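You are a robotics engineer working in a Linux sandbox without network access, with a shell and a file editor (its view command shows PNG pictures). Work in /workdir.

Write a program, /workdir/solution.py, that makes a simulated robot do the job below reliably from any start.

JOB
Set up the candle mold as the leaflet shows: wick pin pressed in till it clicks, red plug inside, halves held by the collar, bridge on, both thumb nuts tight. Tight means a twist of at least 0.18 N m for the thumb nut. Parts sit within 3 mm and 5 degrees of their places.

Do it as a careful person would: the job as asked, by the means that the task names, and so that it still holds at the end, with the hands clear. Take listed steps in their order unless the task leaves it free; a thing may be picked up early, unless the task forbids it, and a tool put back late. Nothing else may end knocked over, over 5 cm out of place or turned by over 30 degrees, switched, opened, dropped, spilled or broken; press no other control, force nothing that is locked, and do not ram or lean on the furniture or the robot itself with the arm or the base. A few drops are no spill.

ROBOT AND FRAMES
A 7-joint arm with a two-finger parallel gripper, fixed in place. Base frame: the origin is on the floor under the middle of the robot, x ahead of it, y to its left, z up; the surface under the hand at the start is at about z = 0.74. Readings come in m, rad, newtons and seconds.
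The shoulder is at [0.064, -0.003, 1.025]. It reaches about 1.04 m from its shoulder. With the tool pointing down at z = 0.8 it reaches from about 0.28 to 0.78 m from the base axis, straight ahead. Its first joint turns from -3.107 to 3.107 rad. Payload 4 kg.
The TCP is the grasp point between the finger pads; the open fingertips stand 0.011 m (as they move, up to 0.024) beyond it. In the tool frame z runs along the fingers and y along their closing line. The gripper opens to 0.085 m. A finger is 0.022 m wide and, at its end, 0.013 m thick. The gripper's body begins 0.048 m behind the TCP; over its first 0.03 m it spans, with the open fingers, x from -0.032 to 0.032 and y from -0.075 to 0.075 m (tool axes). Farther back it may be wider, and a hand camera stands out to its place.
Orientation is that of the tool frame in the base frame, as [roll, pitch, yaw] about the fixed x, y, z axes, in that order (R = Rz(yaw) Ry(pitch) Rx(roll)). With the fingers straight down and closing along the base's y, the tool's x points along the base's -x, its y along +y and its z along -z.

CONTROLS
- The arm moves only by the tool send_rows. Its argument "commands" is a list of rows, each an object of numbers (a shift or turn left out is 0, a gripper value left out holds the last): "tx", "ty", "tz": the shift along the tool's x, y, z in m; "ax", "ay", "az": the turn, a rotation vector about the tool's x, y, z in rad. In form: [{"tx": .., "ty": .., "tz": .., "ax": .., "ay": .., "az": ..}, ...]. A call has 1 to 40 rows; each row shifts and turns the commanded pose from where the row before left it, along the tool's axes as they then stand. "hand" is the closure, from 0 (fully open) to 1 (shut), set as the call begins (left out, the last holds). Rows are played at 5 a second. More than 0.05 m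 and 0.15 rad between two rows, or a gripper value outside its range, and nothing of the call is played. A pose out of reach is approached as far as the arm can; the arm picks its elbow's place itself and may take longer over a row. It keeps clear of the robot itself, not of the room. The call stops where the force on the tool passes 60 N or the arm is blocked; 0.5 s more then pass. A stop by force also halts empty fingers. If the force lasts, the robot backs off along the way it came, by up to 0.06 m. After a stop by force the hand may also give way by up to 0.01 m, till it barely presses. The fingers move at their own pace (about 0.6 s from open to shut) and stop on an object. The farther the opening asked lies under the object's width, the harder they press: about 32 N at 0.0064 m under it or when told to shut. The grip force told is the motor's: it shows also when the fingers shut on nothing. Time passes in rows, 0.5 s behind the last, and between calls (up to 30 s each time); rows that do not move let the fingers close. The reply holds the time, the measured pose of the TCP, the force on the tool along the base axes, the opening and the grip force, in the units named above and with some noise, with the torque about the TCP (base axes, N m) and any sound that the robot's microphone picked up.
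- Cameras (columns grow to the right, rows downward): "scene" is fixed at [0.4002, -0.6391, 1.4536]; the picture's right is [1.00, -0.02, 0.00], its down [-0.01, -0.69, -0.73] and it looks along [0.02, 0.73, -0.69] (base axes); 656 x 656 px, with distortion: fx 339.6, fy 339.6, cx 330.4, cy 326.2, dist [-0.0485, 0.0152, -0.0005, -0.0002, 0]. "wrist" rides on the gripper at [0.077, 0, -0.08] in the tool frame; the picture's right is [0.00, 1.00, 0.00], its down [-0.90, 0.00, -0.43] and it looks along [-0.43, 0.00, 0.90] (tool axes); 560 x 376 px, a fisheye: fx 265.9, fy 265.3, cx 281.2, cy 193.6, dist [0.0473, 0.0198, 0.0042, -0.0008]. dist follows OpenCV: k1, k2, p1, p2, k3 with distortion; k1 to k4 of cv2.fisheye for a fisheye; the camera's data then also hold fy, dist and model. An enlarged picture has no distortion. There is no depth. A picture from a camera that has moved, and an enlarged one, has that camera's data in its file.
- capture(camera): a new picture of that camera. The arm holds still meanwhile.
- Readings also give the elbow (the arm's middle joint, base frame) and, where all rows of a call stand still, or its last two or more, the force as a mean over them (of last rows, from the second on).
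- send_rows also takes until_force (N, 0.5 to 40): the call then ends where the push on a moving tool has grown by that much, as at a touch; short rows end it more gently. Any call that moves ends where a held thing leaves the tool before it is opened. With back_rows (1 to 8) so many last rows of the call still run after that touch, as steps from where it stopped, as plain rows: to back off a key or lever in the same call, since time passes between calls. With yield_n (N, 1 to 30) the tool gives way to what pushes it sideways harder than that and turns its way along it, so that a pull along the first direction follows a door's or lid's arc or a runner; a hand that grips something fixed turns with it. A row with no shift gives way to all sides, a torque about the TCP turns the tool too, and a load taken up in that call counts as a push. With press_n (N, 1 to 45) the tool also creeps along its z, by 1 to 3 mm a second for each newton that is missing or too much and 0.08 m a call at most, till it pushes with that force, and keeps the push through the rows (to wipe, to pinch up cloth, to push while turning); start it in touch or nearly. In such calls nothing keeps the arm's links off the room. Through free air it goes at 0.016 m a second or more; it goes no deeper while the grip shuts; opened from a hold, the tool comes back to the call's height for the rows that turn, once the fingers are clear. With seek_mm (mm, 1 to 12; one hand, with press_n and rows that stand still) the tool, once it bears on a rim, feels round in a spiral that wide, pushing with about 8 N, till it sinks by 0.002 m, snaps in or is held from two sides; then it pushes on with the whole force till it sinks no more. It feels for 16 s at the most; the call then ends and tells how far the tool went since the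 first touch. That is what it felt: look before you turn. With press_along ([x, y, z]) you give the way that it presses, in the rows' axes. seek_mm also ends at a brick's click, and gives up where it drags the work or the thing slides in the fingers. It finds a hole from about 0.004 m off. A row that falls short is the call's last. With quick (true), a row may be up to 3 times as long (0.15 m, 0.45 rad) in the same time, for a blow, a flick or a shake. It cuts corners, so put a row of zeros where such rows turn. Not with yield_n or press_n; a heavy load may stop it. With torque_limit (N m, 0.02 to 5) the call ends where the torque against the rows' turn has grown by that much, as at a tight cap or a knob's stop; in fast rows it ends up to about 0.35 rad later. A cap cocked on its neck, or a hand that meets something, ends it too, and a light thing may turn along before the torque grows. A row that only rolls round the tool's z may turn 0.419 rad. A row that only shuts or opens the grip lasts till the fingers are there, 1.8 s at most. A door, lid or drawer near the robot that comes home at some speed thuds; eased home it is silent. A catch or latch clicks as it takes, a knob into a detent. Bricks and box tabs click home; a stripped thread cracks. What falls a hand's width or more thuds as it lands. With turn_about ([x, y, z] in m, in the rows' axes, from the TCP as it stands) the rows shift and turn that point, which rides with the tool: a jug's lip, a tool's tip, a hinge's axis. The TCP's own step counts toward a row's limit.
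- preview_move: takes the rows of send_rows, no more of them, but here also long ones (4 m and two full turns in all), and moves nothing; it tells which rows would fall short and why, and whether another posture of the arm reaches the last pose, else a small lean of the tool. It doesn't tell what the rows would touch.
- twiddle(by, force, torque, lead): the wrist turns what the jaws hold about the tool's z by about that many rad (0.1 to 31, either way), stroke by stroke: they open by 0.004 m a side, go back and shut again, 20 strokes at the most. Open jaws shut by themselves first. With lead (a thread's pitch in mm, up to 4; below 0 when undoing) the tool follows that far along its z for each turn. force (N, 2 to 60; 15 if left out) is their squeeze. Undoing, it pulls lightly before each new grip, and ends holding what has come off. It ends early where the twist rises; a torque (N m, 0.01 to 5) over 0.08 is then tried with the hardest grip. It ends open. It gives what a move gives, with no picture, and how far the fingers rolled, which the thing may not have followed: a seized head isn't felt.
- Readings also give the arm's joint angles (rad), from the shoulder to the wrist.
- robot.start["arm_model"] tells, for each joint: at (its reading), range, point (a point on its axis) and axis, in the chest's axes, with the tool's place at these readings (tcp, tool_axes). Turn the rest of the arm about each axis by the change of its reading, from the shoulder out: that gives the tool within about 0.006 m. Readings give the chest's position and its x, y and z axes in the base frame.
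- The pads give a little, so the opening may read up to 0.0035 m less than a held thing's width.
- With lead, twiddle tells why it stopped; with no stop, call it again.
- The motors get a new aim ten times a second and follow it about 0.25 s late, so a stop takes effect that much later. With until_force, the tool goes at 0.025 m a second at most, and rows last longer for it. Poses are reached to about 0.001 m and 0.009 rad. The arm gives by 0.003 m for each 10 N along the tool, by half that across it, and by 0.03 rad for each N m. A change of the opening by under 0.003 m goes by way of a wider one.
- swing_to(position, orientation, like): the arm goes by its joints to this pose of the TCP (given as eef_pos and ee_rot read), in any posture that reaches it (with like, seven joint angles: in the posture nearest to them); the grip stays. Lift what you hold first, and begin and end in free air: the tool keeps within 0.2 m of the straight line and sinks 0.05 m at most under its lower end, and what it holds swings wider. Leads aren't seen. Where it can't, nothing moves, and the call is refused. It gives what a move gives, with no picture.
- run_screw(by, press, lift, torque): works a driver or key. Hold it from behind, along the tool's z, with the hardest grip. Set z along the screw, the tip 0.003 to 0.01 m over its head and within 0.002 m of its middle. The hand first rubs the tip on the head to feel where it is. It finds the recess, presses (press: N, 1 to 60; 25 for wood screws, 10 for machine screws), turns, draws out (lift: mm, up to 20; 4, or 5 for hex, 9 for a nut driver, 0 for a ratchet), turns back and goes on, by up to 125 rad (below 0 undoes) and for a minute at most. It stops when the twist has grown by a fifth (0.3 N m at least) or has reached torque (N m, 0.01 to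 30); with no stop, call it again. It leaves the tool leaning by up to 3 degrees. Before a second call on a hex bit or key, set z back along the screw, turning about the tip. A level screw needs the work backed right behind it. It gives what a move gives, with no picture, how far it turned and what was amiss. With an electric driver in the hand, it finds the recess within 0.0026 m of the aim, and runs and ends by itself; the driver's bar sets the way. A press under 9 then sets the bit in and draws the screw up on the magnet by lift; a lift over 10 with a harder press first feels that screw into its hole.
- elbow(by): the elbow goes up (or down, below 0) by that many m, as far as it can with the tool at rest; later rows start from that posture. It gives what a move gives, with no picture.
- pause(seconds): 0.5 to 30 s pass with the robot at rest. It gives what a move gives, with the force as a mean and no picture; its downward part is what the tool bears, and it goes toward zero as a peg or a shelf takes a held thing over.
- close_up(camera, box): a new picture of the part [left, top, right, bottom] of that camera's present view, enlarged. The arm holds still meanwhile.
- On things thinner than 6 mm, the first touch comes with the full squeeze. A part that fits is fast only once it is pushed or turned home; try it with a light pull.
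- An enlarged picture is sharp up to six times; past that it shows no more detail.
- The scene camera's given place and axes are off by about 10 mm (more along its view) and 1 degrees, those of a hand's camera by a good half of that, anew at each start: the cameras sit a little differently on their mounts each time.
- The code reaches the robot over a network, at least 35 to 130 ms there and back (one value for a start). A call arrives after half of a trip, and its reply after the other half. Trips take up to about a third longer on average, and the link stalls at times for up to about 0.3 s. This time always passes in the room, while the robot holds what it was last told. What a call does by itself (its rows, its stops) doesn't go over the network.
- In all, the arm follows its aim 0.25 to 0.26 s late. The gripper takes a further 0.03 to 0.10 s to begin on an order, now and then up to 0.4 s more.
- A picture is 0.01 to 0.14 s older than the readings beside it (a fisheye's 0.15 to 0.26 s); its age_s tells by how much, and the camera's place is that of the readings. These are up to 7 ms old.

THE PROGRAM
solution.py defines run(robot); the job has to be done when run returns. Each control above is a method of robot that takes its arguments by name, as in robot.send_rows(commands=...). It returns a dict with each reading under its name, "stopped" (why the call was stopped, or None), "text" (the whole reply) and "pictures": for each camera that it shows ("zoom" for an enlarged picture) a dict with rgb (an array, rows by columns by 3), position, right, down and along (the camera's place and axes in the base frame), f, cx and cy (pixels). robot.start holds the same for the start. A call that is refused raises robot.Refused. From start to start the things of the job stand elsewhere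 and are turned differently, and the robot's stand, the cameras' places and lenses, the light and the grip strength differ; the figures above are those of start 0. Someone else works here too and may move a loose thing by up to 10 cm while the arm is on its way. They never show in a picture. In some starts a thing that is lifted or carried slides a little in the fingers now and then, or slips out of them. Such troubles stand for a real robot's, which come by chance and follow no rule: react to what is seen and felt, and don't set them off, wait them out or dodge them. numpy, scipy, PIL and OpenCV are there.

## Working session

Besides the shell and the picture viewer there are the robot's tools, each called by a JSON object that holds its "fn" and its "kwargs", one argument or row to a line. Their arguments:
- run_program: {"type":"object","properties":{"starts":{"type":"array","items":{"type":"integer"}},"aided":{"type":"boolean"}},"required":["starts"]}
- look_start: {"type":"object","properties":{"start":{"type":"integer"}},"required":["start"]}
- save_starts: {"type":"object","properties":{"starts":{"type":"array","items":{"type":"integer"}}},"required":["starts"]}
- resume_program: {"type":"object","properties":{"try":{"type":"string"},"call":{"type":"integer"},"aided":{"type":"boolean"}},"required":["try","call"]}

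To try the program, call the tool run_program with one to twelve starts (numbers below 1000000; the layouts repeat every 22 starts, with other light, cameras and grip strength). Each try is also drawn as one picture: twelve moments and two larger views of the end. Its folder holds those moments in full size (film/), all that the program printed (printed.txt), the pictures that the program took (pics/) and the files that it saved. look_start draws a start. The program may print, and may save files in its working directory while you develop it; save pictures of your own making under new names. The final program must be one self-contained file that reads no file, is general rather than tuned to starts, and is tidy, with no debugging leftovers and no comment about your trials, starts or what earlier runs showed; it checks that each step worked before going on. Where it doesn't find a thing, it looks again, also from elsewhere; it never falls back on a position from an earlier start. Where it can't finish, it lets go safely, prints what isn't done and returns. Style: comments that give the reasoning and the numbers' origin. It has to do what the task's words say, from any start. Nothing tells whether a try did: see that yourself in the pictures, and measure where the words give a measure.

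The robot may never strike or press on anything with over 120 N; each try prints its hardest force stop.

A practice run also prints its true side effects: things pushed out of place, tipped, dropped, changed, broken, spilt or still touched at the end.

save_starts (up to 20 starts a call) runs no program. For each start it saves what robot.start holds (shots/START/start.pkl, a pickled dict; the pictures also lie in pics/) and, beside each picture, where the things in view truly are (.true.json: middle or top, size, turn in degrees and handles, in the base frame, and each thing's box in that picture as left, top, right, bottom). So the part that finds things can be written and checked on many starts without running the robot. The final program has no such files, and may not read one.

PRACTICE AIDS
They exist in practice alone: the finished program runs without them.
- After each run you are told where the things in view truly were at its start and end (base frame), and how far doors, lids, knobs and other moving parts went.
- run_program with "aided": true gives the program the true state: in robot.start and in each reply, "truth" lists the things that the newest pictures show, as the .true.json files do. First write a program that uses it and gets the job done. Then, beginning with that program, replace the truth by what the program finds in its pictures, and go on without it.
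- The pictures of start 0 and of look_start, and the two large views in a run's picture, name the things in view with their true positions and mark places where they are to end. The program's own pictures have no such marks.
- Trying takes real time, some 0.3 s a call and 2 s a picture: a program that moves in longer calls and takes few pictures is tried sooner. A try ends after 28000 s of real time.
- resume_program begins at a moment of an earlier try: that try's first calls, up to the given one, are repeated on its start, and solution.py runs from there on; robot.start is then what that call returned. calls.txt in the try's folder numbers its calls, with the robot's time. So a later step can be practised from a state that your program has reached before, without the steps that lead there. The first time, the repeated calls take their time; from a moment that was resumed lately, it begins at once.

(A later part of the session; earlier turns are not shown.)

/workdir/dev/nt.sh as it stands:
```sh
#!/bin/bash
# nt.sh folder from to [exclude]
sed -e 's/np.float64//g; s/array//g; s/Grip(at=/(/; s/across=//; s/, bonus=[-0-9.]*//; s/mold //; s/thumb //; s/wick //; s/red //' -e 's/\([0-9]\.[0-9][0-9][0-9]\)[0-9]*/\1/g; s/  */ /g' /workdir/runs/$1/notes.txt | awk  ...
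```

```bash
cd /workdir; ls; ls dev; wc -l dev/p*.py; dev/nt.sh 040_start177 0 200 "views" | head -120
```

```text
dev
pics
runs
shots
solution.py
start0
a1.py
an1.py
an2.py
ba1.py
ba2.py
build.sh
c1.py
calib.pkl
calls.py
cov.py
data.py
devlog.py
drops.py
e.py
e1.py
e10.py
e11.py
e12.py
e2.py
e3.py
e4.py
e5.py
e6.py
e7.py
e8.py
e9.py
ed.py
exp_drop.py
f1.py
f2.py
f3.py
f4.py
far.py
far2.py
final_036.py
hem.py
hem2.py
hem3.py
hem4.py
last.sh
lay.py
lh1.py
lh2.py
lo1.py
lp1.py
meas.py
mock.py
mock2.py
mock3.py
mont.py
nt.sh
p1_base.py
p2_fit.py
p3_parts.py
p4_eyes.py
p5_job.py
p5_job_v1.py
pics.py
scen.py
scen_gen.py
scen_inj.py
scen_nut.py
scen_pin.py
sum.py
t1.py
t2.py
t3.py
t4.py
t5.py
t6.py
t7.py
tr1.py
v1
v1.py
v2
v2.py
v3
v3.py
v4
v4.py
v5
vis0.py
x0.py
x005_cam.pkl
x005_eef.pkl
x1.py
   185 dev/p1_base.py
   101 dev/p2_fit.py
   294 dev/p3_parts.py
   287 dev/p4_eyes.py
   842 dev/p5_job.py
   499 dev/p5_job_v1.py
    22 dev/pics.py
  2230 total
[0 t=0] inject [['pin', 'check_foot', 0, 0.37]]
[6 t=11] search foot 0.680 [0.64 0.32]
[16 t=34] calib 0.725 [0.64 0.32 0.76] [[-0.02 -0.9 -0.43 0.08] [ 1. -0.01 -0.01 0. ] [ 0. -0.43 0.9 -0.07] [ 0. 0. 0. 1. ]]
[32 t=55] search pin 0.587 [0.71 0.55]
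[32 t=55] search pin 0.478 [0.26 0.15]
[32 t=55] search plug 0.697 [0.54 0.46]
[32 t=55] search collar 0.526 [0.57 0.15]
[32 t=55] search bridge 0.478 [0.73 0.05]
[32 t=55] search bridge 0.469 [0.27 0. ]
[32 t=55] setback press the pin in not all the parts are to be seen
[36 t=77] foot 0.977 [0.37 0.01 0. ] 0.977 | err [ 0.6 -0.5 0.4] tilt 0.0/0
[52 t=98] search pin 0.753 [0.71 0.55]
[52 t=98] search pin 0.586 [0.26 0.1 ]
[52 t=98] search pin 0.489 [0.26 0.16]
[52 t=98] search plug 0.594 [0.54 0.46]
[52 t=98] search bridge 0.546 [ 0.27 -0.03]
[52 t=98] search bridge 0.535 [0.73 0.05]
[52 t=98] search nut 0.506 [0.58 0.06]
[52 t=98] search nut 0.484 [0.64 0.01]
[52 t=98] setback press the pin in not all the parts are to be seen
[57 t=120] foot 0.977 [-0. 0.19 0. ] 0.977 | err [ 0.6 -0.3 0.4] tilt 0.0/0
[74 t=144] search pin 0.719 [0.71 0.55]
[74 t=144] search pin 0.612 [ 0.26 -0.04]
[74 t=144] search pin 0.475 [0.26 0.1 ]
[74 t=144] search plug 0.461 [0.54 0.46]
[74 t=144] search collar 0.522 [0.58 0.15]
[74 t=144] search bridge 0.582 [0.73 0.04]
[74 t=144] search bridge 0.463 [ 0.27 -0.06]
[74 t=144] step press the pin in
[74 t=144] take pin 0.006 [0.71 0.55 0.75] tilt -0.500 ((0, 0, 0.091), ([0., 1., 0.]), width=0.005) None
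[79 t=166] sight pin 0.992 [-0.94 3.93 0.02] | err [ 0. -0.2 -0.1] tilt 1.7/2
[83 t=171] sight pin 1.000 [-0.68 0.59 -0.02] | err [-0.6 0.4 -0.1] tilt 1.7/2
[88 t=178] shut pin 0.005
 ## drop ['pin', 'check_foot', -1, 0.37] at [0.7 0.55 0.9 ]
[91 t=182] setback press the pin in the pin slipped out of the fingers
[97 t=196] foot 0.977 [-0.03 -0.14 0. ] 0.977 | err [ 0.6 -0.4 0.4] tilt 0.0/0
[113 t=219] search pin 0.618 [0.71 0.55]
[113 t=219] search pin 0.597 [ 0.26 -0.04]
[113 t=219] search pin 0.502 [0.26 0.1 ]
[113 t=219] search plug 0.461 [0.54 0.46]
[113 t=219] search collar 0.520 [0.58 0.15]
[113 t=219] search bridge 0.617 [0.73 0.04]
[113 t=219] step press the pin in
[113 t=219] take pin 0.006 [0.71 0.55 0.75] tilt -0.500 ((0, 0, 0.091), ([0., 1., 0.]), width=0.005) None
[118 t=244] sight pin 0.992 [2.23 5.46 0.13] | err [-0. 0.5 0.9] tilt 3.8/4
[122 t=249] sight pin 1.000 [-0.46 0.44 -0.03] | err [-0.5 0.9 0.9] tilt 3.8/4
[129 t=258] shut pin 0.005
[132 t=263] foot 0.848 [-0.39 0.44 0. ] 0.848 | err [ 0.2 -0. 0.4] tilt 0.0/0
[134 t=264] hold pin 0.963 0.963 [0.12 0.18 0. ] [ 0.28 -0.07 0. ] | err [-0.3 0.8 0.3] tilt 0.3/0
[138 t=274] hold pin 0.912 0.912 [0.23 0.09 0. ] [ 0.11 -0.14 0. ] | err [-0.8 0.8 0.4] tilt 0.3/0
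[142 t=279] pin [0. 0. 0.] [-0.36 0.14 -3.23] [0.6, 0.4, -1.7]
 !! [143 t=281] ['heard: snap']
[143 t=281] pressed 20 0.564 [-0.8, -2.4, 7.8] True
[145 t=284] step put the plug on
[151 t=295] tip 0.967 [ 0.36 -0.71 104. ] | err [-0.7 -0.4 -0.6] tilt 0.4/1
[151 t=295] take plug 0.008 [0.54 0.46 0.74] tilt 0.000 ((0, 0, 0.015), ([0., 1., 0.]), width=0.037) None
[154 t=298] sight plug 0.868 [5.06 2.52 0. ] | err [ 0.6 -0.4 0.4] tilt 0.0/0
[158 t=306] sight plug 0.765 [-0.88 0.09 0. ] | err [-0.3 -0.3 0.4] tilt 0.0/0
[162 t=311] shut plug 0.036
[163 t=311] hold plug 0.485 0.456 [-0.38 0.47 0. ] [0. 0. 0.] | err [0.1 0.1 0.4] tilt 0.0/0
[166 t=316] foot 0.977 [ 0.08 -0.29 0. ] 0.977 | err [ 0.2 -0.3 0.4] tilt 0.0/0
[168 t=317] hold plug 0.750 0.735 [-0.09 -0.01 1.16] [-0.1 -3.09 0. ] | err [-0. 0.7 1.5] tilt 3.1/0
[171 t=323] feel plug [0. 0. 0.] [-0.26 -0.24 85.54] [0.5, -1.0, -0.4]
[173 t=330] feel plug [0. 0. 0.] [-0.91 0.09 27.64] [0.8, 1.3, -0.3]
[180 t=338] sits plug 0.559 [ 0.49 -0.24 1.3 ] [0.06 0.32 0. ] | err [ 0.7 -0.5 1.2] tilt 0.3/0
[180 t=338] step stand the first half
[180 t=338] traces half 0.001 [0.77 0.53]
[190 t=365] located half 0.196 3.070 [-0.76 -0.18 -0.63] | err [-28.5 -29.6 175.9] tilt 128.8/0
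[190 t=365] traces half 0.000 [0.71 0.54]
[200 t=406] edged half 0.009 0.857 | err [ 72.5 102.9 74.6] tilt 30.5/0
[200 t=406] located half 0.246 0.440 [0.35 0.38 0.86] | err [ 72.2 102.7 74. ] tilt 31.0/0
[200 t=406] traces half 0.000 [0.83 0.53]
```

```bash
cd /workdir/dev; cat p4_eyes.py
```

```text
# ---------------------------------------------------------------- looking

CELL = 0.0015       # of the maps: about a pixel of a wide picture from 0.33 m
FOUND = 0.45        # a part scores 0.55 to 0.9; beads, drawings and other parts mostly below 0.4
EVEN = 0.4          # a likeness that speaks neither for a part nor against it


def plane(middle, half):
    """A grid of points (x, y) that reaches `half` to either side of the middle."""
    return np.dstack(np.meshgrid(*[np.arange(m - h, m + h, CELL) for m, h in zip(middle, half)]))


def ramp(x, low, high):
    return np.clip((x - low) / (high - low), 0, 1)


def paint(canvas, pixels, kind, value):
    """Paints the silhouette of a part whose corners lie at these pixels."""
    pixels, first = np.rint(np.clip(pixels, -2000, 2000) * 16).astype(np.int32), 0
    for piece in kind.pieces:
        cv2.fillConvexPoly(canvas, cv2.convexHull(pixels[first:first + len(piece)]), value, shift=4)
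        first += len(piece)
    return canvas


class Eyes:
    """The hand's camera, and what its pictures tell."""

    def __init__(self, arm):
        self.arm, self.mount = arm, MOUNT
        self.wood = self.blue = None        # the table's tone; how much bluer the foot's plate is
        self.lens = self.wide()

    def wide(self):
        return View(self.arm.robot.capture(camera="wrist")["pictures"]["wrist"], self.arm.tool)

    def zoom(self, point, size):
        """An enlarged picture of about that size round a point; six times is the sharpest."""
        seen = apply(inv(self.arm.tool @ self.mount), point)
        frame = np.array(self.lens.rgb.shape[1::-1])
        half = np.clip(self.lens.focal[0] * size / norm(seen) / 2, frame[0] / 12, frame[1] / 2 - 1)
        middle = np.clip(self.lens.project(seen), half, frame - half)
        reply = self.arm.robot.close_up(
            camera="wrist", box=[int(edge) for edge in (*(middle - half), *(middle + half))])
        return View(reply["pictures"]["zoom"], self.arm.tool)

    def pixels(self, view, points):
        return view.project(apply(inv(view.tool @ self.mount), points)).astype(np.float32)

    # ---- by edges: where exactly a part is

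    def measure(self, views, outline, guess, spread, reach, pivot=0.0):
        """The pose near a guess at which an outline fits, and the share of it that does.

        The spread is that of the shifts and turns along the guess's axes, about a point `pivot`
        up its z. Edges are first looked for within `reach`.
        """
        def moved(x):
            return guess @ pose(pivot * Z + x[:3], x[3:]) @ pose(-pivot * Z)

        x, share = fit(views, outline, lambda x, view: inv(view.tool @ self.mount) @ moved(x),
                       spread, np.geomspace(reach, 0.0007, 4))
        return moved(x), share

    def calibrate(self, views, foot):
        """Finds the camera's place on the hand, and its colours, from views round the foot."""
        spread = [0.02, 0.02, 0.003, 0.1] + [0.008] * 3 + [0.012] * 3
        self.mount = MOUNT
        for outline, reaches in ((Foot.plate, (0.025, 0.012, 0.005, 0.002)),
                                 (Foot.outline, (0.002, 0.0012, 0.0008, 0.0006))):
            x, share = fit(views, outline, lambda x, view: inv(
                view.tool @ self.mount @ pose(x[4:7], x[7:])) @ foot @ pose(x[:3], x[3] * Z),
                spread, reaches)
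            foot, self.mount = foot @ pose(x[:3], x[3] * Z), self.mount @ pose(x[4:7], x[7:])

        def tone(points):
            samples = [cv2.remap(view.rgb, self.pixels(view, apply(foot, points))[None], None,
                                 cv2.INTER_LINEAR, borderMode=cv2.BORDER_REPLICATE)[0]
                       for view in views]
            return np.log(10 + np.median(np.vstack(samples), 0))

        self.wood = tone(1.4 * Foot.marks[:, :3] - PLATE * Z)
        self.blue = (tone(0.8 * Foot.marks[:, :3]) - self.wood) @ np.float32(BLUE)
        return foot, share

    # ---- by wide pictures: what stands where

    def chart(self, views, images, grid, z):
        """From 0 to 1, how well the images of wide pictures agree on each point of a plane at z.

        What lies above or below the plane falls elsewhere in each picture and fades.
        """
        total, count = np.zeros((2, *grid.shape[:2]), np.float32)
        points = np.dstack([grid, np.full(grid.shape[:2], z)])
        for view, image in zip(views, images):
            pixel = self.pixels(view, points)
            u, v = pixel[..., 0], pixel[..., 1]
            # The open fingers fill the picture from row 235 down, but for the gap between them.
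            clear = (abs(u - 280) < 276) & (v > 3) & (v < np.where(abs(u - 280) < 60, 315, 235))
            total += clear * cv2.remap(image, pixel, None, cv2.INTER_LINEAR)
            count += clear
        return (total / (count + 0.1))**2

    def coloured(self, views, grid, z, colour):
        """The chart of a colour, as a ratio to the table's: that takes out the light and cast."""
        images = []
        for view in views:
            tone = np.log(view.rgb + 10)
            tone -= np.median(tone[:240, 140:420], axis=(0, 1))
            tone = tone @ np.float32(colour) if any(colour) else 1.5 * norm(np.diff(tone), axis=2)
            images.append(ramp(tone, 0, 0.4))
        return self.chart(views, images, grid, z)

    def search(self, views, kind, grid, z, count):
        """Up to `count` poses at height z where a kind's marks have their colour inside alone."""
        marks = kind.marks
        layers, layer_of = np.unique(marks[:, [2, 6, 7, 8]], axis=0, return_inverse=True)
        pad = int(norm(marks[:, :2], axis=1).max() / CELL) + 6
        maps = [np.pad(self.coloured(views, grid, z + up, colour), pad) for up, *colour in layers]
        at, inward = marks[:, 0] + 1j * marks[:, 1], 1j * (marks[:, 3] + 1j * marks[:, 4])
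        # Each of the four sides has to show in each colour, so their scores are multiplied.
        quarter = np.rint(np.angle(inward) * 2 / np.pi) % 4
        group_of = np.unique(np.c_[quarter, marks[:, 6:]], axis=0, return_inverse=True)[1]
        rows, columns = grid.shape[:2]
        scores = []
        for yaw in kind.turns:
            sums = np.zeros((group_of.max() + 1, rows, columns), np.float32)
            for depth, tally in ((0.0018, np.add), (-0.005, np.subtract)):
                probes = (at + depth * inward) * np.exp(1j * yaw) / CELL
                for probe, group, layer in zip(probes, group_of.ravel(), layer_of.ravel()):
                    r, c = round(probe.imag) + pad, round(probe.real) + pad
                    tally(sums[group], maps[layer][r:r + rows, c:c + columns], out=sums[group])
            sums /= np.bincount(group_of.ravel())[:, None, None]
            scores.append(np.exp(np.log(np.maximum(sums, 0.02)).mean(0)))
        best, turn, found = np.max(scores, 0), np.argmax(scores, 0), []
        while len(found) < count and best.max() > FOUND:
            cell = np.unravel_index(best.argmax(), best.shape)
            note("search", kind.name, best.max(), grid[cell])  # dev
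            found.append(pose((*grid[cell], z), kind.turns[turn[cell]] * Z))
            best[norm(grid - grid[cell], axis=2) < 0.025] = 0
        return found

    def clutter(self, views, grid, table):
        """The tops of whatever isn't coloured like the table and is wider than a spot of paint."""
        solid = (self.coloured(views, grid, table + 0.015, ANY) > 0.25).astype(np.uint8)
        solid = cv2.morphologyEx(solid, cv2.MORPH_OPEN, np.ones((9, 9), np.uint8))
        cells = grid[::4, ::4][solid[::4, ::4] > 0]
        return np.c_[cells, np.full(len(cells), table + 0.03)]

    # ---- by colour and silhouette: a part that has fallen and lies any way up

    def likeness(self, view, kind, known, hidden):
        """From 0 to 1, how much each pixel looks like the part; `hidden` on the known things."""
        r, g, b = np.moveaxis(np.log(view.rgb + 10) - self.wood, 2, 0)
        if kind.colour == RED:
            image = ramp(r - g, 0.1, 0.6)
        elif kind.colour == YELLOW:     # where it mirrors a lamp, it washes out to nearly white
            image = np.maximum(ramp(2 * g - r - b, 0.05, 0.45),
                               0.6 * ramp(view.rgb[..., 1], 225, 245) * (2 * g > r + b))
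        else:                           # grey lies between the table's brown and the plate's blue
            grey = (b - r) / self.blue
            image = np.minimum(ramp(grey, 0.05, 0.3), ramp(grey, 0.95, 0.7)) * (
                ramp(g, -0.9, -0.5) if kind.colour == WHITE else ramp(g, -0.2, -0.5))
        mask = np.zeros(image.shape, np.uint8)
        for thing in known:
            # A nut may lie on the bridge as well as behind it, and shows against its dark.
            shows = kind is Nut and thing.kind is Bridge
            corners = self.pixels(view, apply(thing.pose, thing.kind.corners))
            paint(mask, corners, thing.kind, 1 if shows else 2)
        mask = cv2.dilate(mask, None, iterations=2)
        return np.choose(mask, [image, np.maximum(image, hidden), hidden]).astype(np.float32)

    def glow(self, views, kind, known, grid, heights):
        """Charts of a part's colour off the known things, blurred so as to peak at its middle."""
        images = [self.likeness(view, kind, known, 0) for view in views]
        if kind is Pin:     # 4 pixels wide: drop what is wider, and widen it so the views overlap
            images = [cv2.dilate(cv2.morphologyEx(image, cv2.MORPH_TOPHAT, np.ones((7, 7))), None)
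                      for image in images]
        return np.array([cv2.GaussianBlur(self.chart(views, images, grid, z), (0, 0),
                                          kind.size / 6 / CELL) for z in heights])

    def novel(self, views, kind, known, first_look, spot):
        """The likeness in enlarged pictures of a spot on the table.

        It is just under even on the known things, and on what had that colour from the first, as
        the leaflet and the beads may.
        """
        wides, things = first_look
        grid = plane(spot, (0.15, 0.15))
        firsts = [self.likeness(wide, kind, things, 0) for wide in wides]
        before = self.chart(wides, firsts, grid, spot[2])
        cells, images = np.float32(list(product((80, 120), repeat=2))), []
        for view in views:
            pixels = self.pixels(view, np.c_[grid[0, 0] + CELL * cells, np.full(4, spot[2])])
            old = cv2.warpPerspective(before, cv2.getPerspectiveTransform(cells, pixels),
                                      view.rgb.shape[1::-1]) > 0.25
            image = self.likeness(view, kind, known, EVEN - 0.05)
            images.append(np.minimum(image, EVEN - 0.05, out=image, where=old))
        return images

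    def locate(self, views, images, kind, near, floor):
        """The pose near a point at which the part's silhouette best covers its likeness.

        Also tells by how much the inside of the silhouette is more like the part than its fringe.
        """
        centre = (kind.corners.min(0) + kind.corners.max(0)) / 2
        corners = kind.corners - centre
        # Turns are counted by how far they move the corners, so one step suits all six numbers.
        lever = np.maximum(np.sqrt((corners**2).mean(0).sum() - (corners**2).mean(0)), 0.005)
        cameras = [inv(view.tool @ self.mount) for view in views]
        sizes = [apply(camera, near)[2] / view.focal[0] for view, camera in zip(views, cameras)]
        area = ConvexHull(corners).area / 4         # the mean silhouette of a convex body

        def moved(x, T):
            return T @ pose(x[:3], x[3:] / lever)

        def laid(T, up):
            """T, turned the shortest way till its direction `up` points upward, and let down."""
            T = placed(upending(T[:3, :3] @ up) @ T, T[:3, 3])
            points = apply(T, corners)
            return pose((floor(points) - points[:, 2]).max() * Z) @ T

        def silhouettes(points, shapes, shrink):
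            return [paint(np.zeros(shape, np.float32),
                          (view.project(apply(camera, points)) + 0.5) / shrink - 0.5, kind, 1)
                    for view, camera, shape in zip(views, cameras, shapes)]

        def loss(x, T, maps, shrink, step):
            # It can't sink into the table or the plate, and it more likely rests on them than not.
            points = apply(moved(x, T), corners)
            gap = (points[:, 2] - floor(points)).min()
            cover = sum(map(np.vdot, silhouettes(points, [m.shape for m in maps], shrink), maps))
            return 30 * max(-gap - 0.0005, 0) + (0.02 + 4 * step) * ramp(gap, 0.0005, 0.005) - cover

        # From 120 orientations in coarse pictures to the best few in ever finer ones; poses that
        # look much alike are tried against each other. Blur would drown a thin part in its
        # background, so that counts for less in the coarse pictures.
        turns = Rotation.create_group("I").as_rotvec()
        poses = [pose(near, turn) @ pose(turn=0.35 * side * X) for turn in turns for side in (0, 1)]
        eighths = [k * np.pi / 4 * axis for k in range(1, 8) for axis in (X, Y)] + [np.pi * Z]
        for shrink, step, trials, keep, twins in (
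                (9, 0.016, 30, 16, []), (7, 0.012, 120, 8, []), (5, 0.005, 150, 4, eighths),
                (3, 0.003, 200, 3, []), (2, 0.001, 200, 1, [np.pi * X]), (1, 0.0006, 200, 1, [])):
            maps = []
            for image, size in zip(images, sizes):
                gain = np.maximum(image - EVEN, (image - EVEN) * min(0.003 / step, 1))
                gain = cv2.resize(gain, None, None, 1 / shrink, 1 / shrink, cv2.INTER_AREA)
                gain = cv2.GaussianBlur(gain, (0, 0), max(0.3, step / 4 / size / shrink))
                maps.append(gain * np.float32((size * shrink)**2 / area / len(views) / (1 - EVEN)))
            options = dict(maxfev=trials, xatol=step / 20, fatol=1e-3,
                           initial_simplex=step * np.eye(7, 6, -1))
            fits = [(minimize(loss, np.zeros(6), (T, maps, shrink, step), "Nelder-Mead",
                              options=options), T) for T in poses]
            fits.sort(key=lambda each: each[0].fun)
            poses = [moved(result.x, T) for result, T in fits[:keep]]
            poses += [poses[0] @ pose(turn=turn) for turn in twins]
            if twins:
                poses += [laid(poses[0], up) for up in (X, Y, Z, -X, -Y, -Z)]
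        self.margin = round(float(-fits[0][0].fun), 2)  # dev
        insides, contrast = silhouettes(apply(poses[0], corners), [m.shape for m in maps], 1), []
        for inside, image, size in zip(insides, images, sizes):
            fringe = cv2.dilate(inside, None, iterations=int(0.005 / size)) - inside
            weights = inside / (inside.sum() + 1) - fringe / (fringe.sum() + 1)
            contrast.append(np.vdot(weights, image))
        if kind is Pin:
            ends = [poses[0], poses[0] @ pose(turn=np.pi * X)]
            self.margin = [self.taper(views, images, T) for T in ends]  # dev
            # A steep one has fallen tip up; its lower end mirrors the plate and only seems thin.
            poses = [max(ends, key=lambda T: T[2, 2] if abs(T[2, 2]) > 0.7
                         else self.taper(views, images, T))]
        return poses[0] @ pose(-centre), np.mean(contrast)

    def taper(self, views, images, middle):
        """Over how long a stretch the pin thins out at the end that its middle's z points to."""
        across = np.cross(Z, middle[:3, 2])
        probes = np.array([apply(middle, (Pin.height / 2 + z) * Z)
                           + np.linspace(-0.006, 0.006, 49)[:, None] * across / norm(across)
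                           for z in np.linspace(-0.011, 0.004, 31)])
        tapers = []
        for view, image in zip(views, images):
            cuts = cv2.remap(image, self.pixels(view, probes), None, cv2.INTER_LINEAR)
            widths = (cuts > EVEN).sum(1)
            widths = np.minimum(widths / (widths[:6].mean() + 1), 1)
            tapers.append(((widths > 0.1) & (widths < 0.75)).sum())
        return np.median(tapers)
```

```bash
cd /workdir/dev; cat p5_job.py
```

```text
# ---------------------------------------------------------------- handling

class Setback(Exception):
    """Something didn't work; the step is tried again after a new look round."""


class Slip(Setback):
    """A part has left the fingers. That is chance, and no sign that the step can't work."""


# A way to take a thing: its pose, turned to suit; the tool's pose in that frame; the swing that the
# shutting fingers give it; and what is to point up when it is laid down again, or None if it can
# go to its seat as it is held.
Plan = namedtuple("Plan", "merit room opening thing pose grip grasp swing up")


def ring(radius, count):
    return list(arc(radius, 0, ANY, count=count)[:, :3])


def apart(points, others):
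    """How far each point lies from the nearest of the others, seen from above."""
    return cKDTree(others[:, :2]).query(points[:, :2])[0]


class Bench:
    """What stands where, and the moves that all steps share."""

    HEADROOM = 0.135        # over the table: the pin's tip, the tallest thing, is at 0.121

    def __init__(self, robot):
        self.robot, self.arm = robot, Arm(robot)
        self.eyes = Eyes(self.arm)
        self.table, self.foot = 0.74, None
        self.done = {}                  # the steps that are done, by name
        self.loose, self.clutter = [], np.zeros((0, 3))
        self.first_look = self.last_look = None     # wide pictures, and the things known in them
        self.unsure = {}                # kind that may lie any way up: where it last was
        self.misses = Counter()         # of each kind that wasn't as the wide pictures had it
        self.tried = []                 # the grasps that were tried since a part last came away
        self.held = self.hold = self.plan = None    # a thing, its pose in the hand, its Plan
        self.opening, self.least = OPEN, 0.0        # to let go of it; below which it is gone

    # ---- moving

    def go(self, *way, **options):
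        """Like the arm's go, but a part that is lost on the way is a setback."""
        stopped = self.arm.go(*way, **options)
        if self.held and (self.arm.width < self.least or "left the tool" in stopped):
            kind, self.held = self.held.kind, None
            self.unsure[kind] = self.arm.tool[:3, 3]
            raise Slip(f"the {kind.name} slipped out of the fingers")
        return stopped

    def move(self, *way, **options):
        if stopped := self.go(*way, **options):
            raise Setback(stopped)

    def aloft(self, tool):
        """A pose raised till the fingers and their load pass over everything."""
        lowest = tool[2, 3] - 0.028
        if self.held:
            lowest = min(lowest, apply(tool @ self.hold, self.held.kind.corners)[:, 2].min())
        return pose(max(0, self.table + self.HEADROOM - lowest) * Z) @ tool

    def rise(self, by=None):
        """Straight up, as far as the reach allows that; if not told how far, then aloft."""
        tool = self.arm.tool
        by = (self.aloft(tool) - tool)[2, 3] if by is None else by
        if by > 0.001:
            heights = np.linspace(0, by, int(by / 0.025) + 2)[1:]
            self.move(*[drawn_in(pose(z * Z) @ tool) for z in heights])

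    def travel(self, goal, **options):
        """Up, and across to above the goal; upright in between, if the wrist can't turn tilted."""
        def way_to(end):
            return [drawn_in(self.aloft(tool)) for tool in self.arm.sweep(self.aloft(end))]

        self.rise()
        if not all(map(reachable, way_to(goal)[:-1])):
            for stop in (self.arm.tool, goal):
                if stop[2, 2] > -0.9:
                    self.move(*way_to(levelled(stop)))
        way = way_to(goal)
        self.move(*way, still=2, **options)
        if norm((self.arm.tool - way[-1])[:3]) > 0.1:
            raise Setback("the arm didn't get there")

    def sink(self, goal):
        """Down to a pose where nothing should be in the way; a touch before it is a setback."""
        by = (self.arm.tool - goal)[2, 3]
        heights = np.linspace(by, 0, int(abs(by) / 0.02) + 2)[1:]
        way = [drawn_in(pose(z * Z) @ goal) for z in heights]
        stopped = self.go(*way, step=0.005, until_force=4)
        if stopped and (self.arm.tool - goal)[2, 3] > 0.003:
            raise Setback("something is in the way")

    def settle(self, goal, point=0 * Z):
        """A small move that ends with a point of the hand within 0.5 mm: the joints stick a bit."""
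        self.move(goal, still=1)
        for _ in range(3):
            miss = apply(goal, point) - apply(self.arm.tool, point)
            if norm(miss[:2]) < 0.00055:
                break
            self.move(pose(0.8 * miss) @ self.arm.tool, still=1)

    def lower(self, by, force=4):
        """Down at 10 mm a second, till it pushes with that force."""
        self.go(pose(-by * Z) @ self.arm.tool, step=0.002, until_force=force)

    def unfold(self):
        """Gets the elbow up and the shoulder facing forward, as posture() takes them to be."""
        home = self.overhead(0.25, 0.5, 0.42)
        self.travel(home, hand=0.0)
        joints = self.arm.reply["joint angles"]
        if abs(wrap(joints[0] - 0.25)) > 0.5 or abs(wrap(joints[2])) > 0.5:
            self.arm.read(self.robot.swing_to(
                position=home[:3, 3].tolist(), like=[0.25, 0.1, 0, 1.5, 0, 1.2, 0],
                orientation=Rotation.from_matrix(home[:3, :3]).as_euler("xyz").tolist()))

    # ---- places to look from

    def overhead(self, az, radius, height):
        """The hand's pose that has the camera there, looking almost straight down."""
        tool = hand(az, 0.35)
        camera = (SHOULDER[0] + radius * np.cos(az), radius * np.sin(az), self.table + height)
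        return placed(tool, camera - (tool @ MOUNT)[:3, 3])

    def vantage(self, tool, point):
        """The hand aloft, turned like `tool`, where it sees a point past the fingers and load."""
        tool = self.aloft(placed(tool, point))
        camera = tool @ MOUNT
        ray = camera[:3, :3] @ (0, -0.3, 1)
        return pose(point - camera[:3, 3] - ray * (point - camera[:3, 3])[2] / ray[2]) @ tool

    def over_foot(self, y, z, closing=0.0):
        """The upright hand over the foot, closing in that direction, its last joint mid-range."""
        tools = [self.foot @ pose((0, y, z)) @ hand(closing + side * np.pi / 2) for side in (-1, 1)]
        return min(tools, key=lambda tool: abs(posture(tool)[2]))

    def two_views(self, point, size):
        """Pictures from 6 cm to either side of here, for the depth that one doesn't give."""
        here, views = self.arm.tool, []
        for side in (-0.06, 0.06):
            self.move(drawn_in(here @ pose(side * Y)), still=2)
            views.append(self.eyes.zoom(point, size))
        return views

    def views_round(self, point, size):
        views = []
        for yaw, slant in ((-2.2, -0.35), (-1.2, 0), (0, 0.4), (1.2, 0), (2.2, -0.35)):
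            for tilt in (slant, 0, -0.2):       # near the robot, the slant folds the arm too far
                tool = looking_at(point, 0.23, azimuth(point) + yaw, tilt)
                if reachable(drawn_in(self.aloft(tool))):
                    self.travel(tool, hand=0.0)
                    views.append(self.eyes.zoom(point, size))
                    break
        return views

    # ---- finding

    def find_foot(self):
        """Searches ahead, then to either side."""
        for az, radius in ((0.25, 0.5), (0.25, 0.62), (-0.4, 0.55), (0.9, 0.55)):
            self.travel(self.overhead(az, radius, 0.42))
            for foot in self.eyes.search([self.eyes.wide()], Foot, plane((0.6, 0.1), (0.35, 0.65)),
                                         self.table + PLATE, 1):
                return foot
        raise Setback("the foot isn't to be seen")

    def calibrate(self):
        foot = self.find_foot()
        views = self.views_round(foot[:3, 3] + 0.025 * Z, Foot.size)
        foot, share = self.eyes.calibrate(views, foot)
        note("calib", share, foot[:3, 3], self.eyes.mount)  # dev
        if share < 0.6:
            raise Setback("the views of the foot don't agree")
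        self.foot, self.table = foot, foot[2, 3] - PLATE

    def check_foot(self, tool):
        """The foot stands loose, so it is measured before each step, with the hand so turned."""
        for _ in range(2):
            self.travel(self.vantage(tool, self.foot[:3, 3]))
            view = self.eyes.zoom(self.foot[:3, 3], Foot.size)
            (foot, share), (farther, better) = (
                self.eyes.measure([view], Foot.plate, self.foot, reach * np.r_[1, 1, 0, 0, 0, 10],
                                  reach) for reach in (0.002, 0.015))
            foot, share = (farther, better) if better > share + 0.1 else (foot, share)
            note("foot", share, (foot - self.foot)[:3, 3] * 1e3, better, view, foot, Foot.plate)  # dev
            if share > 0.3:
                self.foot = foot
                return
            found = self.find_foot()
            self.foot = found @ pose(turn=np.pi * Z * (found[:3, 0] @ self.foot[:3, 0] < 0))
        raise Setback("the foot can't be measured")

    def floor(self, points):
        """The height of the table, or of the foot's plate, under each point."""
        on_plate = (abs(apply(inv(self.foot), points)[:, :2]) < (0.05, 0.075)).all(1)
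        return self.table + PLATE * on_plate

    def built(self):
        return [Thing(Foot, self.foot)] + [Thing(step.kind, self.foot @ step.seat)
                                           for step in self.done.values() if step.kind]

    def besides(self, thing):
        return self.built() + [other for other in self.loose if other is not thing]

    def tops(self, things):
        """What the hand has to keep off."""
        return np.vstack([self.clutter, *[thing.cloud() for thing in things]])

    def sweep_up(self, things):
        """Known things are no clutter; 14 mm is the blur of the chart round them."""
        known = np.vstack([thing.cloud() for thing in things])
        self.clutter = self.clutter[(apart(self.clutter, known) > 0.014)
                                    & (self.floor(self.clutter) == self.table)]

    def grid(self):
        """The table round the foot, as far as the arm reaches."""
        return plane((0.61, self.foot[1, 3]), (0.35, 0.52))

    def survey(self, wanted):
        """Eight wide pictures, from other places after each miss, give the parts that stand."""
        views, az, grid = [], azimuth(self.foot[:3, 3]), self.grid()
        attempt = sum(self.misses[kind] for kind in wanted) % 3
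        for out, turns in ((-0.16, (0.5, 0, -0.5)), (0, (-0.3, 0.3)), (0.16, (0.35, 0, -0.35))):
            for turn in turns:
                self.travel(self.overhead(az + turn * (1 + 0.3 * attempt),
                                          0.52 + out * (1 + 0.15 * attempt), 0.33), hand=0.0)
                views.append(self.eyes.wide())
        self.loose = []
        for kind, count in wanted.items():
            # The pin stands in a hole, in its block or in the foot, 6 mm off the table.
            z = self.table + 0.006 * (kind is Pin)
            found = self.eyes.search(views, kind, grid, z, count + 2)
            found = [at for at in found if kind is Pin or self.floor(at[None, :3, 3]) == self.table]
            self.loose += [Thing(kind, at) for at in found[:count]]
        missing = wanted - Counter(thing.kind for thing in self.loose)
        if missing and not self.first_look and attempt < 2:
            # Later looks are compared with the first, so every part should be known in it.
            self.misses[next(iter(missing))] += 1
            raise Setback("not all the parts are to be seen")
        self.last_look = views
        self.first_look = self.first_look or (views, self.built() + self.loose)
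        holes = [thing.pose[:3, 3] for thing in self.first_look[1] if thing.kind is Pin]
        if Pin in self.unsure:
            self.loose = [thing for thing in self.loose if thing.kind is not Pin or apart(
                thing.pose[None, :3, 3], np.array(holes + [self.foot[:3, 3]])) < 0.01]
        self.clutter = self.eyes.clutter(views, grid, self.table)
        self.sweep_up(self.built() + self.loose)
        blocks = [ring(0.024, 16) + hole + 0.012 * Z for hole in holes]     # the pin's wooden one
        self.clutter = np.vstack([self.clutter, *blocks])

    def trace(self, kind, known, looked):
        """The next place to look at: where a kind's colour shows most that didn't show at first."""
        grid, heights = self.grid(), self.table + np.array([0.01, 0.035, 0.07, 0.1])
        now, first = (self.eyes.glow(views, kind, things, grid, heights)
                      for views, things in ((self.last_look, known), self.first_look))
        places = [self.foot[:3, 3], self.unsure.get(kind, self.foot[:3, 3])]
        places += [thing.middle() for thing in self.first_look[1] if thing.kind is kind]
        away = np.min([norm(grid - place[:2], axis=2) for place in places], 0)
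        new = (now - 1.5 * first).max(0) / (1 + (away / 0.1)**2)    # few parts fall 0.1 m away
        for place in looked:
            new[norm(grid - place[:2], axis=2) < 0.5 * kind.size] = 0
        cell = np.unravel_index(new.argmax(), new.shape)
        note("traces", kind.name, new[cell], grid[cell])  # dev
        return np.r_[grid[cell], heights[now[:, cell[0], cell[1]].argmax()]]

    def inspect(self, kind, near, known):
        """Looks from all round for a part that may lie any way up; None if there is none."""
        for _ in range(2):
            views = self.views_round(near, kind.size + 0.05)
            if len(views) < 3:
                return None
            spot = np.r_[near[:2], self.table]
            images = self.eyes.novel(views, kind, known, self.first_look, spot)
            found, contrast = self.eyes.locate(views, images, kind, near, self.floor)
            if kind.flips and found[2, 2] < 0:
                found = found @ pose(kind.height * Z, np.pi * X)
            there = contrast > 0.4      # the parts give 0.6 to 0.95
            if kind is Pin or found[2, 2] > 0.7:
                # Edges tell more than colour, which shadows smear and upright metal, mirroring
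                # the foot, loses.
                edged, share = self.eyes.measure(
                    views, kind.outline, found, [0.002] * 3 + [0.05] * 3, 0.004, kind.height / 2)
                note("edged", kind.name, share, found[2, 2], views[len(views) // 2], edged, kind.outline)  # dev
                if share > 0.35:
                    found = edged
                    there = all(norm(Thing(kind, found).middle() - other.middle()) > 0.008
                                for other in known if other.kind is kind)
            thing = Thing(kind, found, inspected=True)
            note("views", kind.name, near)  # dev
            note("located", kind.name, contrast, self.eyes.margin, found[2, :3], views[len(views) // 2], found, lambda eye: kind.corners)  # dev
< truncated lines 297-542 >
...e
        spots = np.array([(x, self.foot[1, 3] + y, self.table) for x in np.arange(0.44, 0.72, 0.03)
                          for y in np.arange(-0.33, 0.34, 0.03)])
        # Up to 0.67 m from the shoulder the hand comes straight down, with reach to spare.
        spots = spots[norm((spots - SHOULDER)[:, :2], axis=1) < 0.67]
        worth = np.minimum(apart(spots, tops), 0.1) - 0.05 * norm(spots - here, axis=1)
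        options = []
        for k, yaw in product(np.argsort(-worth)[:20], ROUND[::3]):
            part = pose(spots[k], yaw * Z) @ lying
            tools = [pose(0.012 * Z) @ self.carrying(part)]
            if abs(up[2]) < 0.7 and kind is not Bridge:     # next, the hand leans over its top end
                tool = placed(hand(np.arctan2(-part[1, 2], -part[0, 2]), FORWARD),
                              apply(part, np.array(kind.grips[0].at)) + 0.012 * Z)
                tools += [tool @ pose(-back * Z) for back in (0.015, 0.035)]
            merit = min(self.merit(tool, self.room(tool, self.opening, tops)) for tool in tools)
            options.append((merit + 0.1 * worth[k], part))
        note("spot", max(o[0] for o in options), max(options, key=lambda option: option[0])[1][:3, 3])  # dev
        return max(options, key=lambda option: option[0])[1]

    def set_down(self, up):
        """Lays the held part on a free spot, with its direction `up` pointing upward."""
        thing, spot = self.held, self.free_spot(up)
        self.travel(self.carrying(spot))
        # A part that has swung in the fingers touches down sooner or later than it should.
        self.lower((self.arm.tool - self.carrying(spot))[2, 3] + 0.025, force=3)
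        thing.pose, self.held = spot, None
        if abs(self.arm.tool[2, 1]) > 0.5:      # leant sideways, the lower finger has little room
            self.arm.grip(self.arm.width + 0.006)
            self.move(self.arm.tool @ pose(-0.02 * Z), step=0.004)
        else:
            self.arm.grip(self.opening)
        self.rise()


# ---------------------------------------------------------------- the steps of the leaflet

# Where a part meets a rim it is tried again beside the aim; most fits allow about 1 mm.
BESIDE = [0 * Z, 0 * Z, *ring(0.001, 6), *ring(0.002, 8)]


class Job(Bench):
    def present(self, seat, lowest=0.0):
        """Carries the part to above its seat. Gives the seat, turned to suit the hand."""
        tops = self.tops([Thing(Foot, self.foot), *[t for t in self.loose if t is not self.held]])

        def merit(seat):
            tool = self.carrying(pose(lowest * Z) @ self.foot @ seat)
            return self.merit(tool, self.room(tool, self.opening, tops))

        seat = max((seat @ pose(turn=turn * Z) for turn in self.held.kind.alike), key=merit)
        self.check_foot(self.carrying(self.foot @ seat))
        self.travel(self.carrying(self.foot @ seat))
        self.check_hold()
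        return seat

    def bring(self, seat, offset):
        """Holds the part so far off its seat, along the foot's axes."""
        goal = self.carrying(self.foot @ pose(offset) @ seat)
        if (self.arm.tool - goal)[2, 3] > 0.004:
            self.sink(goal)
        self.settle(goal, self.hold[:3, 3])

    def height(self, seat):
        return ((self.arm.tool @ self.hold) - self.foot @ seat)[2, 3]

    def feel_in(self, seat, start, end):
        """Lowers the part from `start` to `end` above its seat, trying beside if it catches."""
        for shift in BESIDE:
            self.bring(seat, shift + start * Z)
            self.lower(self.height(seat) - end + 0.002)
            note("feel", self.held.kind.name, shift * 1e3, (inv(self.foot @ seat) @ self.arm.tool @ self.hold)[:3, 3] * 1e3, self.arm.reply["ft_force"])  # dev
            if self.height(seat) < end + 0.0015:
                return
            start = self.height(seat) + 0.004
            self.rise(0.004)
            self.check_hold()
        raise Setback(f"the {self.held.kind.name} doesn't go on")

    def let_go(self):
        self.loose = [thing for thing in self.loose if thing is not self.held]
        self.held = None
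        self.arm.grip(self.opening)
        self.rise()

    def height_over(self, kind, seat):
        """How high two views show a part over its seat; infinite if it isn't there and upright."""
        part = self.foot @ seat
        top = apply(part, kind.height * Z)
        self.travel(self.vantage(self.over_foot(0, 0), top), hand=0.0)
        views = self.two_views(top, kind.size)
        spread = [0.001, 0.001, 0.002, 0.02, 0.02, 0.03 * (len(kind.turns) > 1)]
        guesses = [pose(lift * Z) @ part for lift in (0, 0.003, 0.006)]     # a nut starts 6 mm up
        fits = [self.eyes.measure(views, kind.seated, guess, spread, 0.003, kind.height)
                for guess in guesses]
        found, share = max(fits, key=lambda each: each[1])
        off = inv(part) @ found
        note("sits", kind.name, share, apply(off, kind.height * Z) * 1e3 - kind.height * 1e3 * Z, np.degrees(rotvec(off)), views[-1], found, kind.seated)  # dev
        shift = apply(off, kind.height * Z) - kind.height * Z
        there = share > 0.3 and norm(shift[:2]) < 0.003 and norm(rotvec(off)) < np.radians(5)
        return abs(shift[2]) if there else np.inf

    def sits(self, step):
        """The views tell heights to 1.5 mm; a part caught on a rim stays 5 mm up or more."""
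        return self.height_over(step.kind, step.seat) < 0.0035 + 0.006 * (step.kind is Nut)

    def press_pin(self, seat):
        self.opening = 0.016
        seat = self.present(seat)
        self.bring(seat, 0.009 * seat[:3, 1] + (PIN_DEPTH + 0.025) * Z)
        self.lower(0.045, force=2)
        self.arm.clicked = False
        for shift in BESIDE:
            # Its end rests on the plate beside the hole; at a known height a picture tells where.
            tool = self.arm.tool
            self.hold = inv(tool) @ pose((PIN_DEPTH - self.height(seat)) * Z) @ tool @ self.hold
            self.check_hold()
            self.rise(0.004)
            self.bring(seat, shift + (PIN_DEPTH + 0.004) * Z)
            self.lower(0.01, force=2)
            note("pin", shift * 1e3, (inv(self.foot) @ self.arm.tool @ self.hold)[:3, 3] * 1e3, self.arm.reply["ft_force"])  # dev
            if self.height(seat) < PIN_DEPTH - 0.001:     # it has found the hole's chamfer
                # It clicks at 10 to 20 N, 2 mm short of the bottom; the arm gives 0.3 mm a newton.
                for force in (20, 32):
                    self.lower(self.height(seat) + 0.0003 * force, force)
                    note("pressed", force, self.height(seat) * 1e3, self.arm.reply["ft_force"], self.arm.clicked)  # dev
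                    if self.arm.clicked:
                        return
                break
        raise Setback("the pin doesn't click into its hole")

    def pin_tip(self):
        """Where the tip is, in the foot's frame: the pin has play in its hole."""
        base = self.foot @ pose(-0.005 * Z)
        self.travel(self.over_foot(0, 0) @ pose(0.02 * X), hand=0.0)
        views = self.two_views(apply(base, 0.085 * Z), 0.08)
        spread = [0, 0, 0, 0.04, 0.04, 0]
        found, share = self.eyes.measure(views, Pin.upper_end, base, spread, 0.006)
        tip = apply(inv(self.foot) @ found, (Pin.height - 0.006) * Z)
        note("tip", share, tip * 1e3, views[-1], found, Pin.upper_end)  # dev
        if share < 0.3:
            raise Setback("the pin doesn't stand in the foot")
        return tip * [1, 1, 0]

    def right_pin(self):
        """Pinches the pin's tip to the middle if it leans more than the next part's hole allows."""
        for _ in range(3):
            self.tip = self.pin_tip()
            if norm(self.tip) < 0.0013:
                break
            lean = np.arctan2(self.tip[1], self.tip[0])
            pinch = self.over_foot(0, 0.094 + fingertip(0.005), lean)
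            self.opening = 0.02
            self.travel(pinch, hand=closure(self.opening))
            self.sink(pinch)
            self.settle(pinch, 0.02 * Z)
            self.arm.grip(0)
            self.let_go()

    def slip_plug(self, seat):
        self.opening = 0.045
        seat = self.present(seat, 0.03)
        # Over the tip first, then down the middle till the palm nears the tip; the rest it slides.
        self.feel_in(pose(self.tip) @ seat, 0.108, 0.088)
        self.feel_in(seat, 0.086, 0.031)

    def stand_half(self, seat):
        self.opening = 0.054
        seat, outward = self.present(seat), seat[:3, 0]
        # It comes down nearer to the post, clear of the other half, and closes in above the plug.
        self.bring(seat, 0.011 * outward + 0.105 * Z)
        self.bring(seat, 0.011 * outward + 0.027 * Z)
        self.feel_in(pose(0.0004 * outward) @ seat, 0.027, 0)

    def slide_collar(self, seat):
        self.opening = 0.068
        self.feel_in(self.present(seat), Half.height - seat[2, 3] + 0.004, 0)

    def lay_bridge(self, seat):
        self.opening = 0.032
        self.feel_in(self.present(seat), STUDS - SHOULDERS + 0.005, 0)

    def start_nut(self, seat):
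        """It drops onto the stud as far as the start of its thread, six turns above the bridge."""
        self.feel_in(self.present(seat, 0.006), 0.014, 0.006)

    def tighten(self, seat):
        """Runs a nut down its M6 thread of 1 mm pitch till the twist is well over 0.18 N m."""
        grip = Nut.grips[0]
        self.opening = opening(grip)
        self.check_foot(self.over_foot(0, 0))
        tool = self.over_foot(seat[1, 3], seat[2, 3] + grip.at[2] - 0.008 + fingertip(grip.width))
        self.travel(tool, hand=closure(self.opening))
        self.sink(tool)
        # Six turns take four calls. The pads slip at about 0.28 N m, those of a weak grip sooner.
        for torque in [0.25] * 6 + [0.21] * 3:
            # Stroke by stroke the hand creeps up the nut, so it is set back before each call.
            self.settle(placed(levelled(self.arm.tool), tool[:3, 3]), 0.015 * Z)
            stopped = self.arm.read(self.robot.twiddle(by=11, torque=torque, lead=1.0))
            note("twist", (inv(self.foot) @ self.arm.tool)[:3, 3] * 1e3, stopped)  # dev
            if stopped:
                break
        self.let_go()
        slipped = re.search(r"([\d.]+) N m", stopped)       # it tells the twist if the pads slip
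        if "torque" not in stopped and not (slipped and float(slipped[1]) >= 0.21):
            raise Setback("the nut doesn't come tight")
        if self.height_over(Nut, seat) > 0.003:
            raise Setback("the nut is stuck above the bridge")

    def wanted(self):
        return Counter(step.kind for step in STEPS if step.kind and step.name not in self.done)

    def do(self, step):
        if step.kind in (Plug, Bridge):
            self.right_pin()
        if step.kind and not self.held:
            self.pick(step.kind, self.wanted()[step.kind])
        step.work(self, step.seat)
        if self.held:
            self.let_go()
            # One half may push the other out of its place.
            halves = [other for other in self.done.values() if other.kind is step.kind is Half]
            if step.kind is not Pin and not all(map(self.sits, [step, *halves])):
                self.unsure[step.kind] = self.foot[:3, 3]
                raise Setback(f"the {step.kind.name} isn't in its place")
        self.done[step.name] = step

    def free_hand(self):
        """Lays down what is held; else opens, as the fingers may have shut on a part in place."""
        if not self.held:
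            self.let_go()
        elif self.plan.up is not None:
            self.set_down(self.plan.up)
        elif self.held.kind is Pin:         # it can't stand; turned a quarter forward, it lies
            self.set_down(np.cross(Z, self.plan.grasp[:3, 1]))
        else:
            self.set_down(Z)

    def take_stock(self, step):
        """Sees how things stand, at first and after a setback in this step."""
        if step.kind is Pin and self.arm.clicked:
            self.let_go()
            self.done[step.name] = step
        elif step.kind is Pin and self.held and self.plan.up is None:
            return
        self.free_hand()
        self.unfold()
        if self.foot is None:
            self.calibrate()
        elif step.kind:
            # A part may have fallen into its place, or have knocked a half out of its own.
            self.check_foot(self.over_foot(0, 0))
            for other in STEPS[1:]:
                if other is step or other.kind is Half and step.kind in (Half, Collar):
                    self.done.pop(other.name, None)
                    if self.sits(other):
                        self.done[other.name] = other
        if step.kind:
            self.survey(self.wanted())


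# The seats are poses in the foot's frame: the halves' round sides face the posts, the collar rests
# on their flanges, the bridge on the posts' shoulders.
Step = namedtuple("Step", "name work kind seat")
ON_STUD = [pose((0, side * POST, SHOULDERS + Bridge.height)) for side in (1, -1)]
STEPS = [Step("press the pin in", Job.press_pin, Pin, pose(-PIN_DEPTH * Z)),
         Step("put the plug on", Job.slip_plug, Plug, pose()),
         Step("stand the first half", Job.stand_half, Half, pose(turn=np.pi / 2 * Z)),
         Step("stand the second half", Job.stand_half, Half, pose(turn=-np.pi / 2 * Z)),
         Step("slide the collar on", Job.slide_collar, Collar, pose(0.048 * Z)),
         Step("lay the bridge on", Job.lay_bridge, Bridge, pose(SHOULDERS * Z, np.pi / 2 * Z)),
         Step("start the first nut", Job.start_nut, Nut, ON_STUD[0]),
         Step("tighten the first nut", Job.tighten, None, ON_STUD[0]),
         Step("start the second nut", Job.start_nut, Nut, ON_STUD[1]),
         Step("tighten the second nut", Job.tighten, None, ON_STUD[1]),
         Step("try the first nut again", Job.tighten, None, ON_STUD[0])]


def run(robot):
    job, setbacks, sure = Job(robot), Counter(), False
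    while due := [step for step in STEPS if step.name not in job.done]:
        step = due[0]
        if setbacks[step.name] > 7:
            break
        try:
            if sure:
                note("step", step.name)  # dev
                job.do(step)
            else:
                job.take_stock(step)
                sure = True
        except (Setback, robot.Refused, ValueError) as setback:     # the last: a fit with no answer
            print(f"{step.name}: {setback}")
            note("setback", step.name, str(setback))  # dev
            setbacks[step.name] += 0.3 if isinstance(setback, Slip) else 1
            sure = False
    try:
        job.free_hand()
        job.travel(job.overhead(azimuth(job.arm.tool[:3, 3]), 0.48, 0.4), hand=0.0)
    except (Setback, robot.Refused) as setback:
        print(f"clear the hand: {setback}")
    print("Not done: " + "; ".join(step.name for step in due) if due else "The mold is set up.")
```

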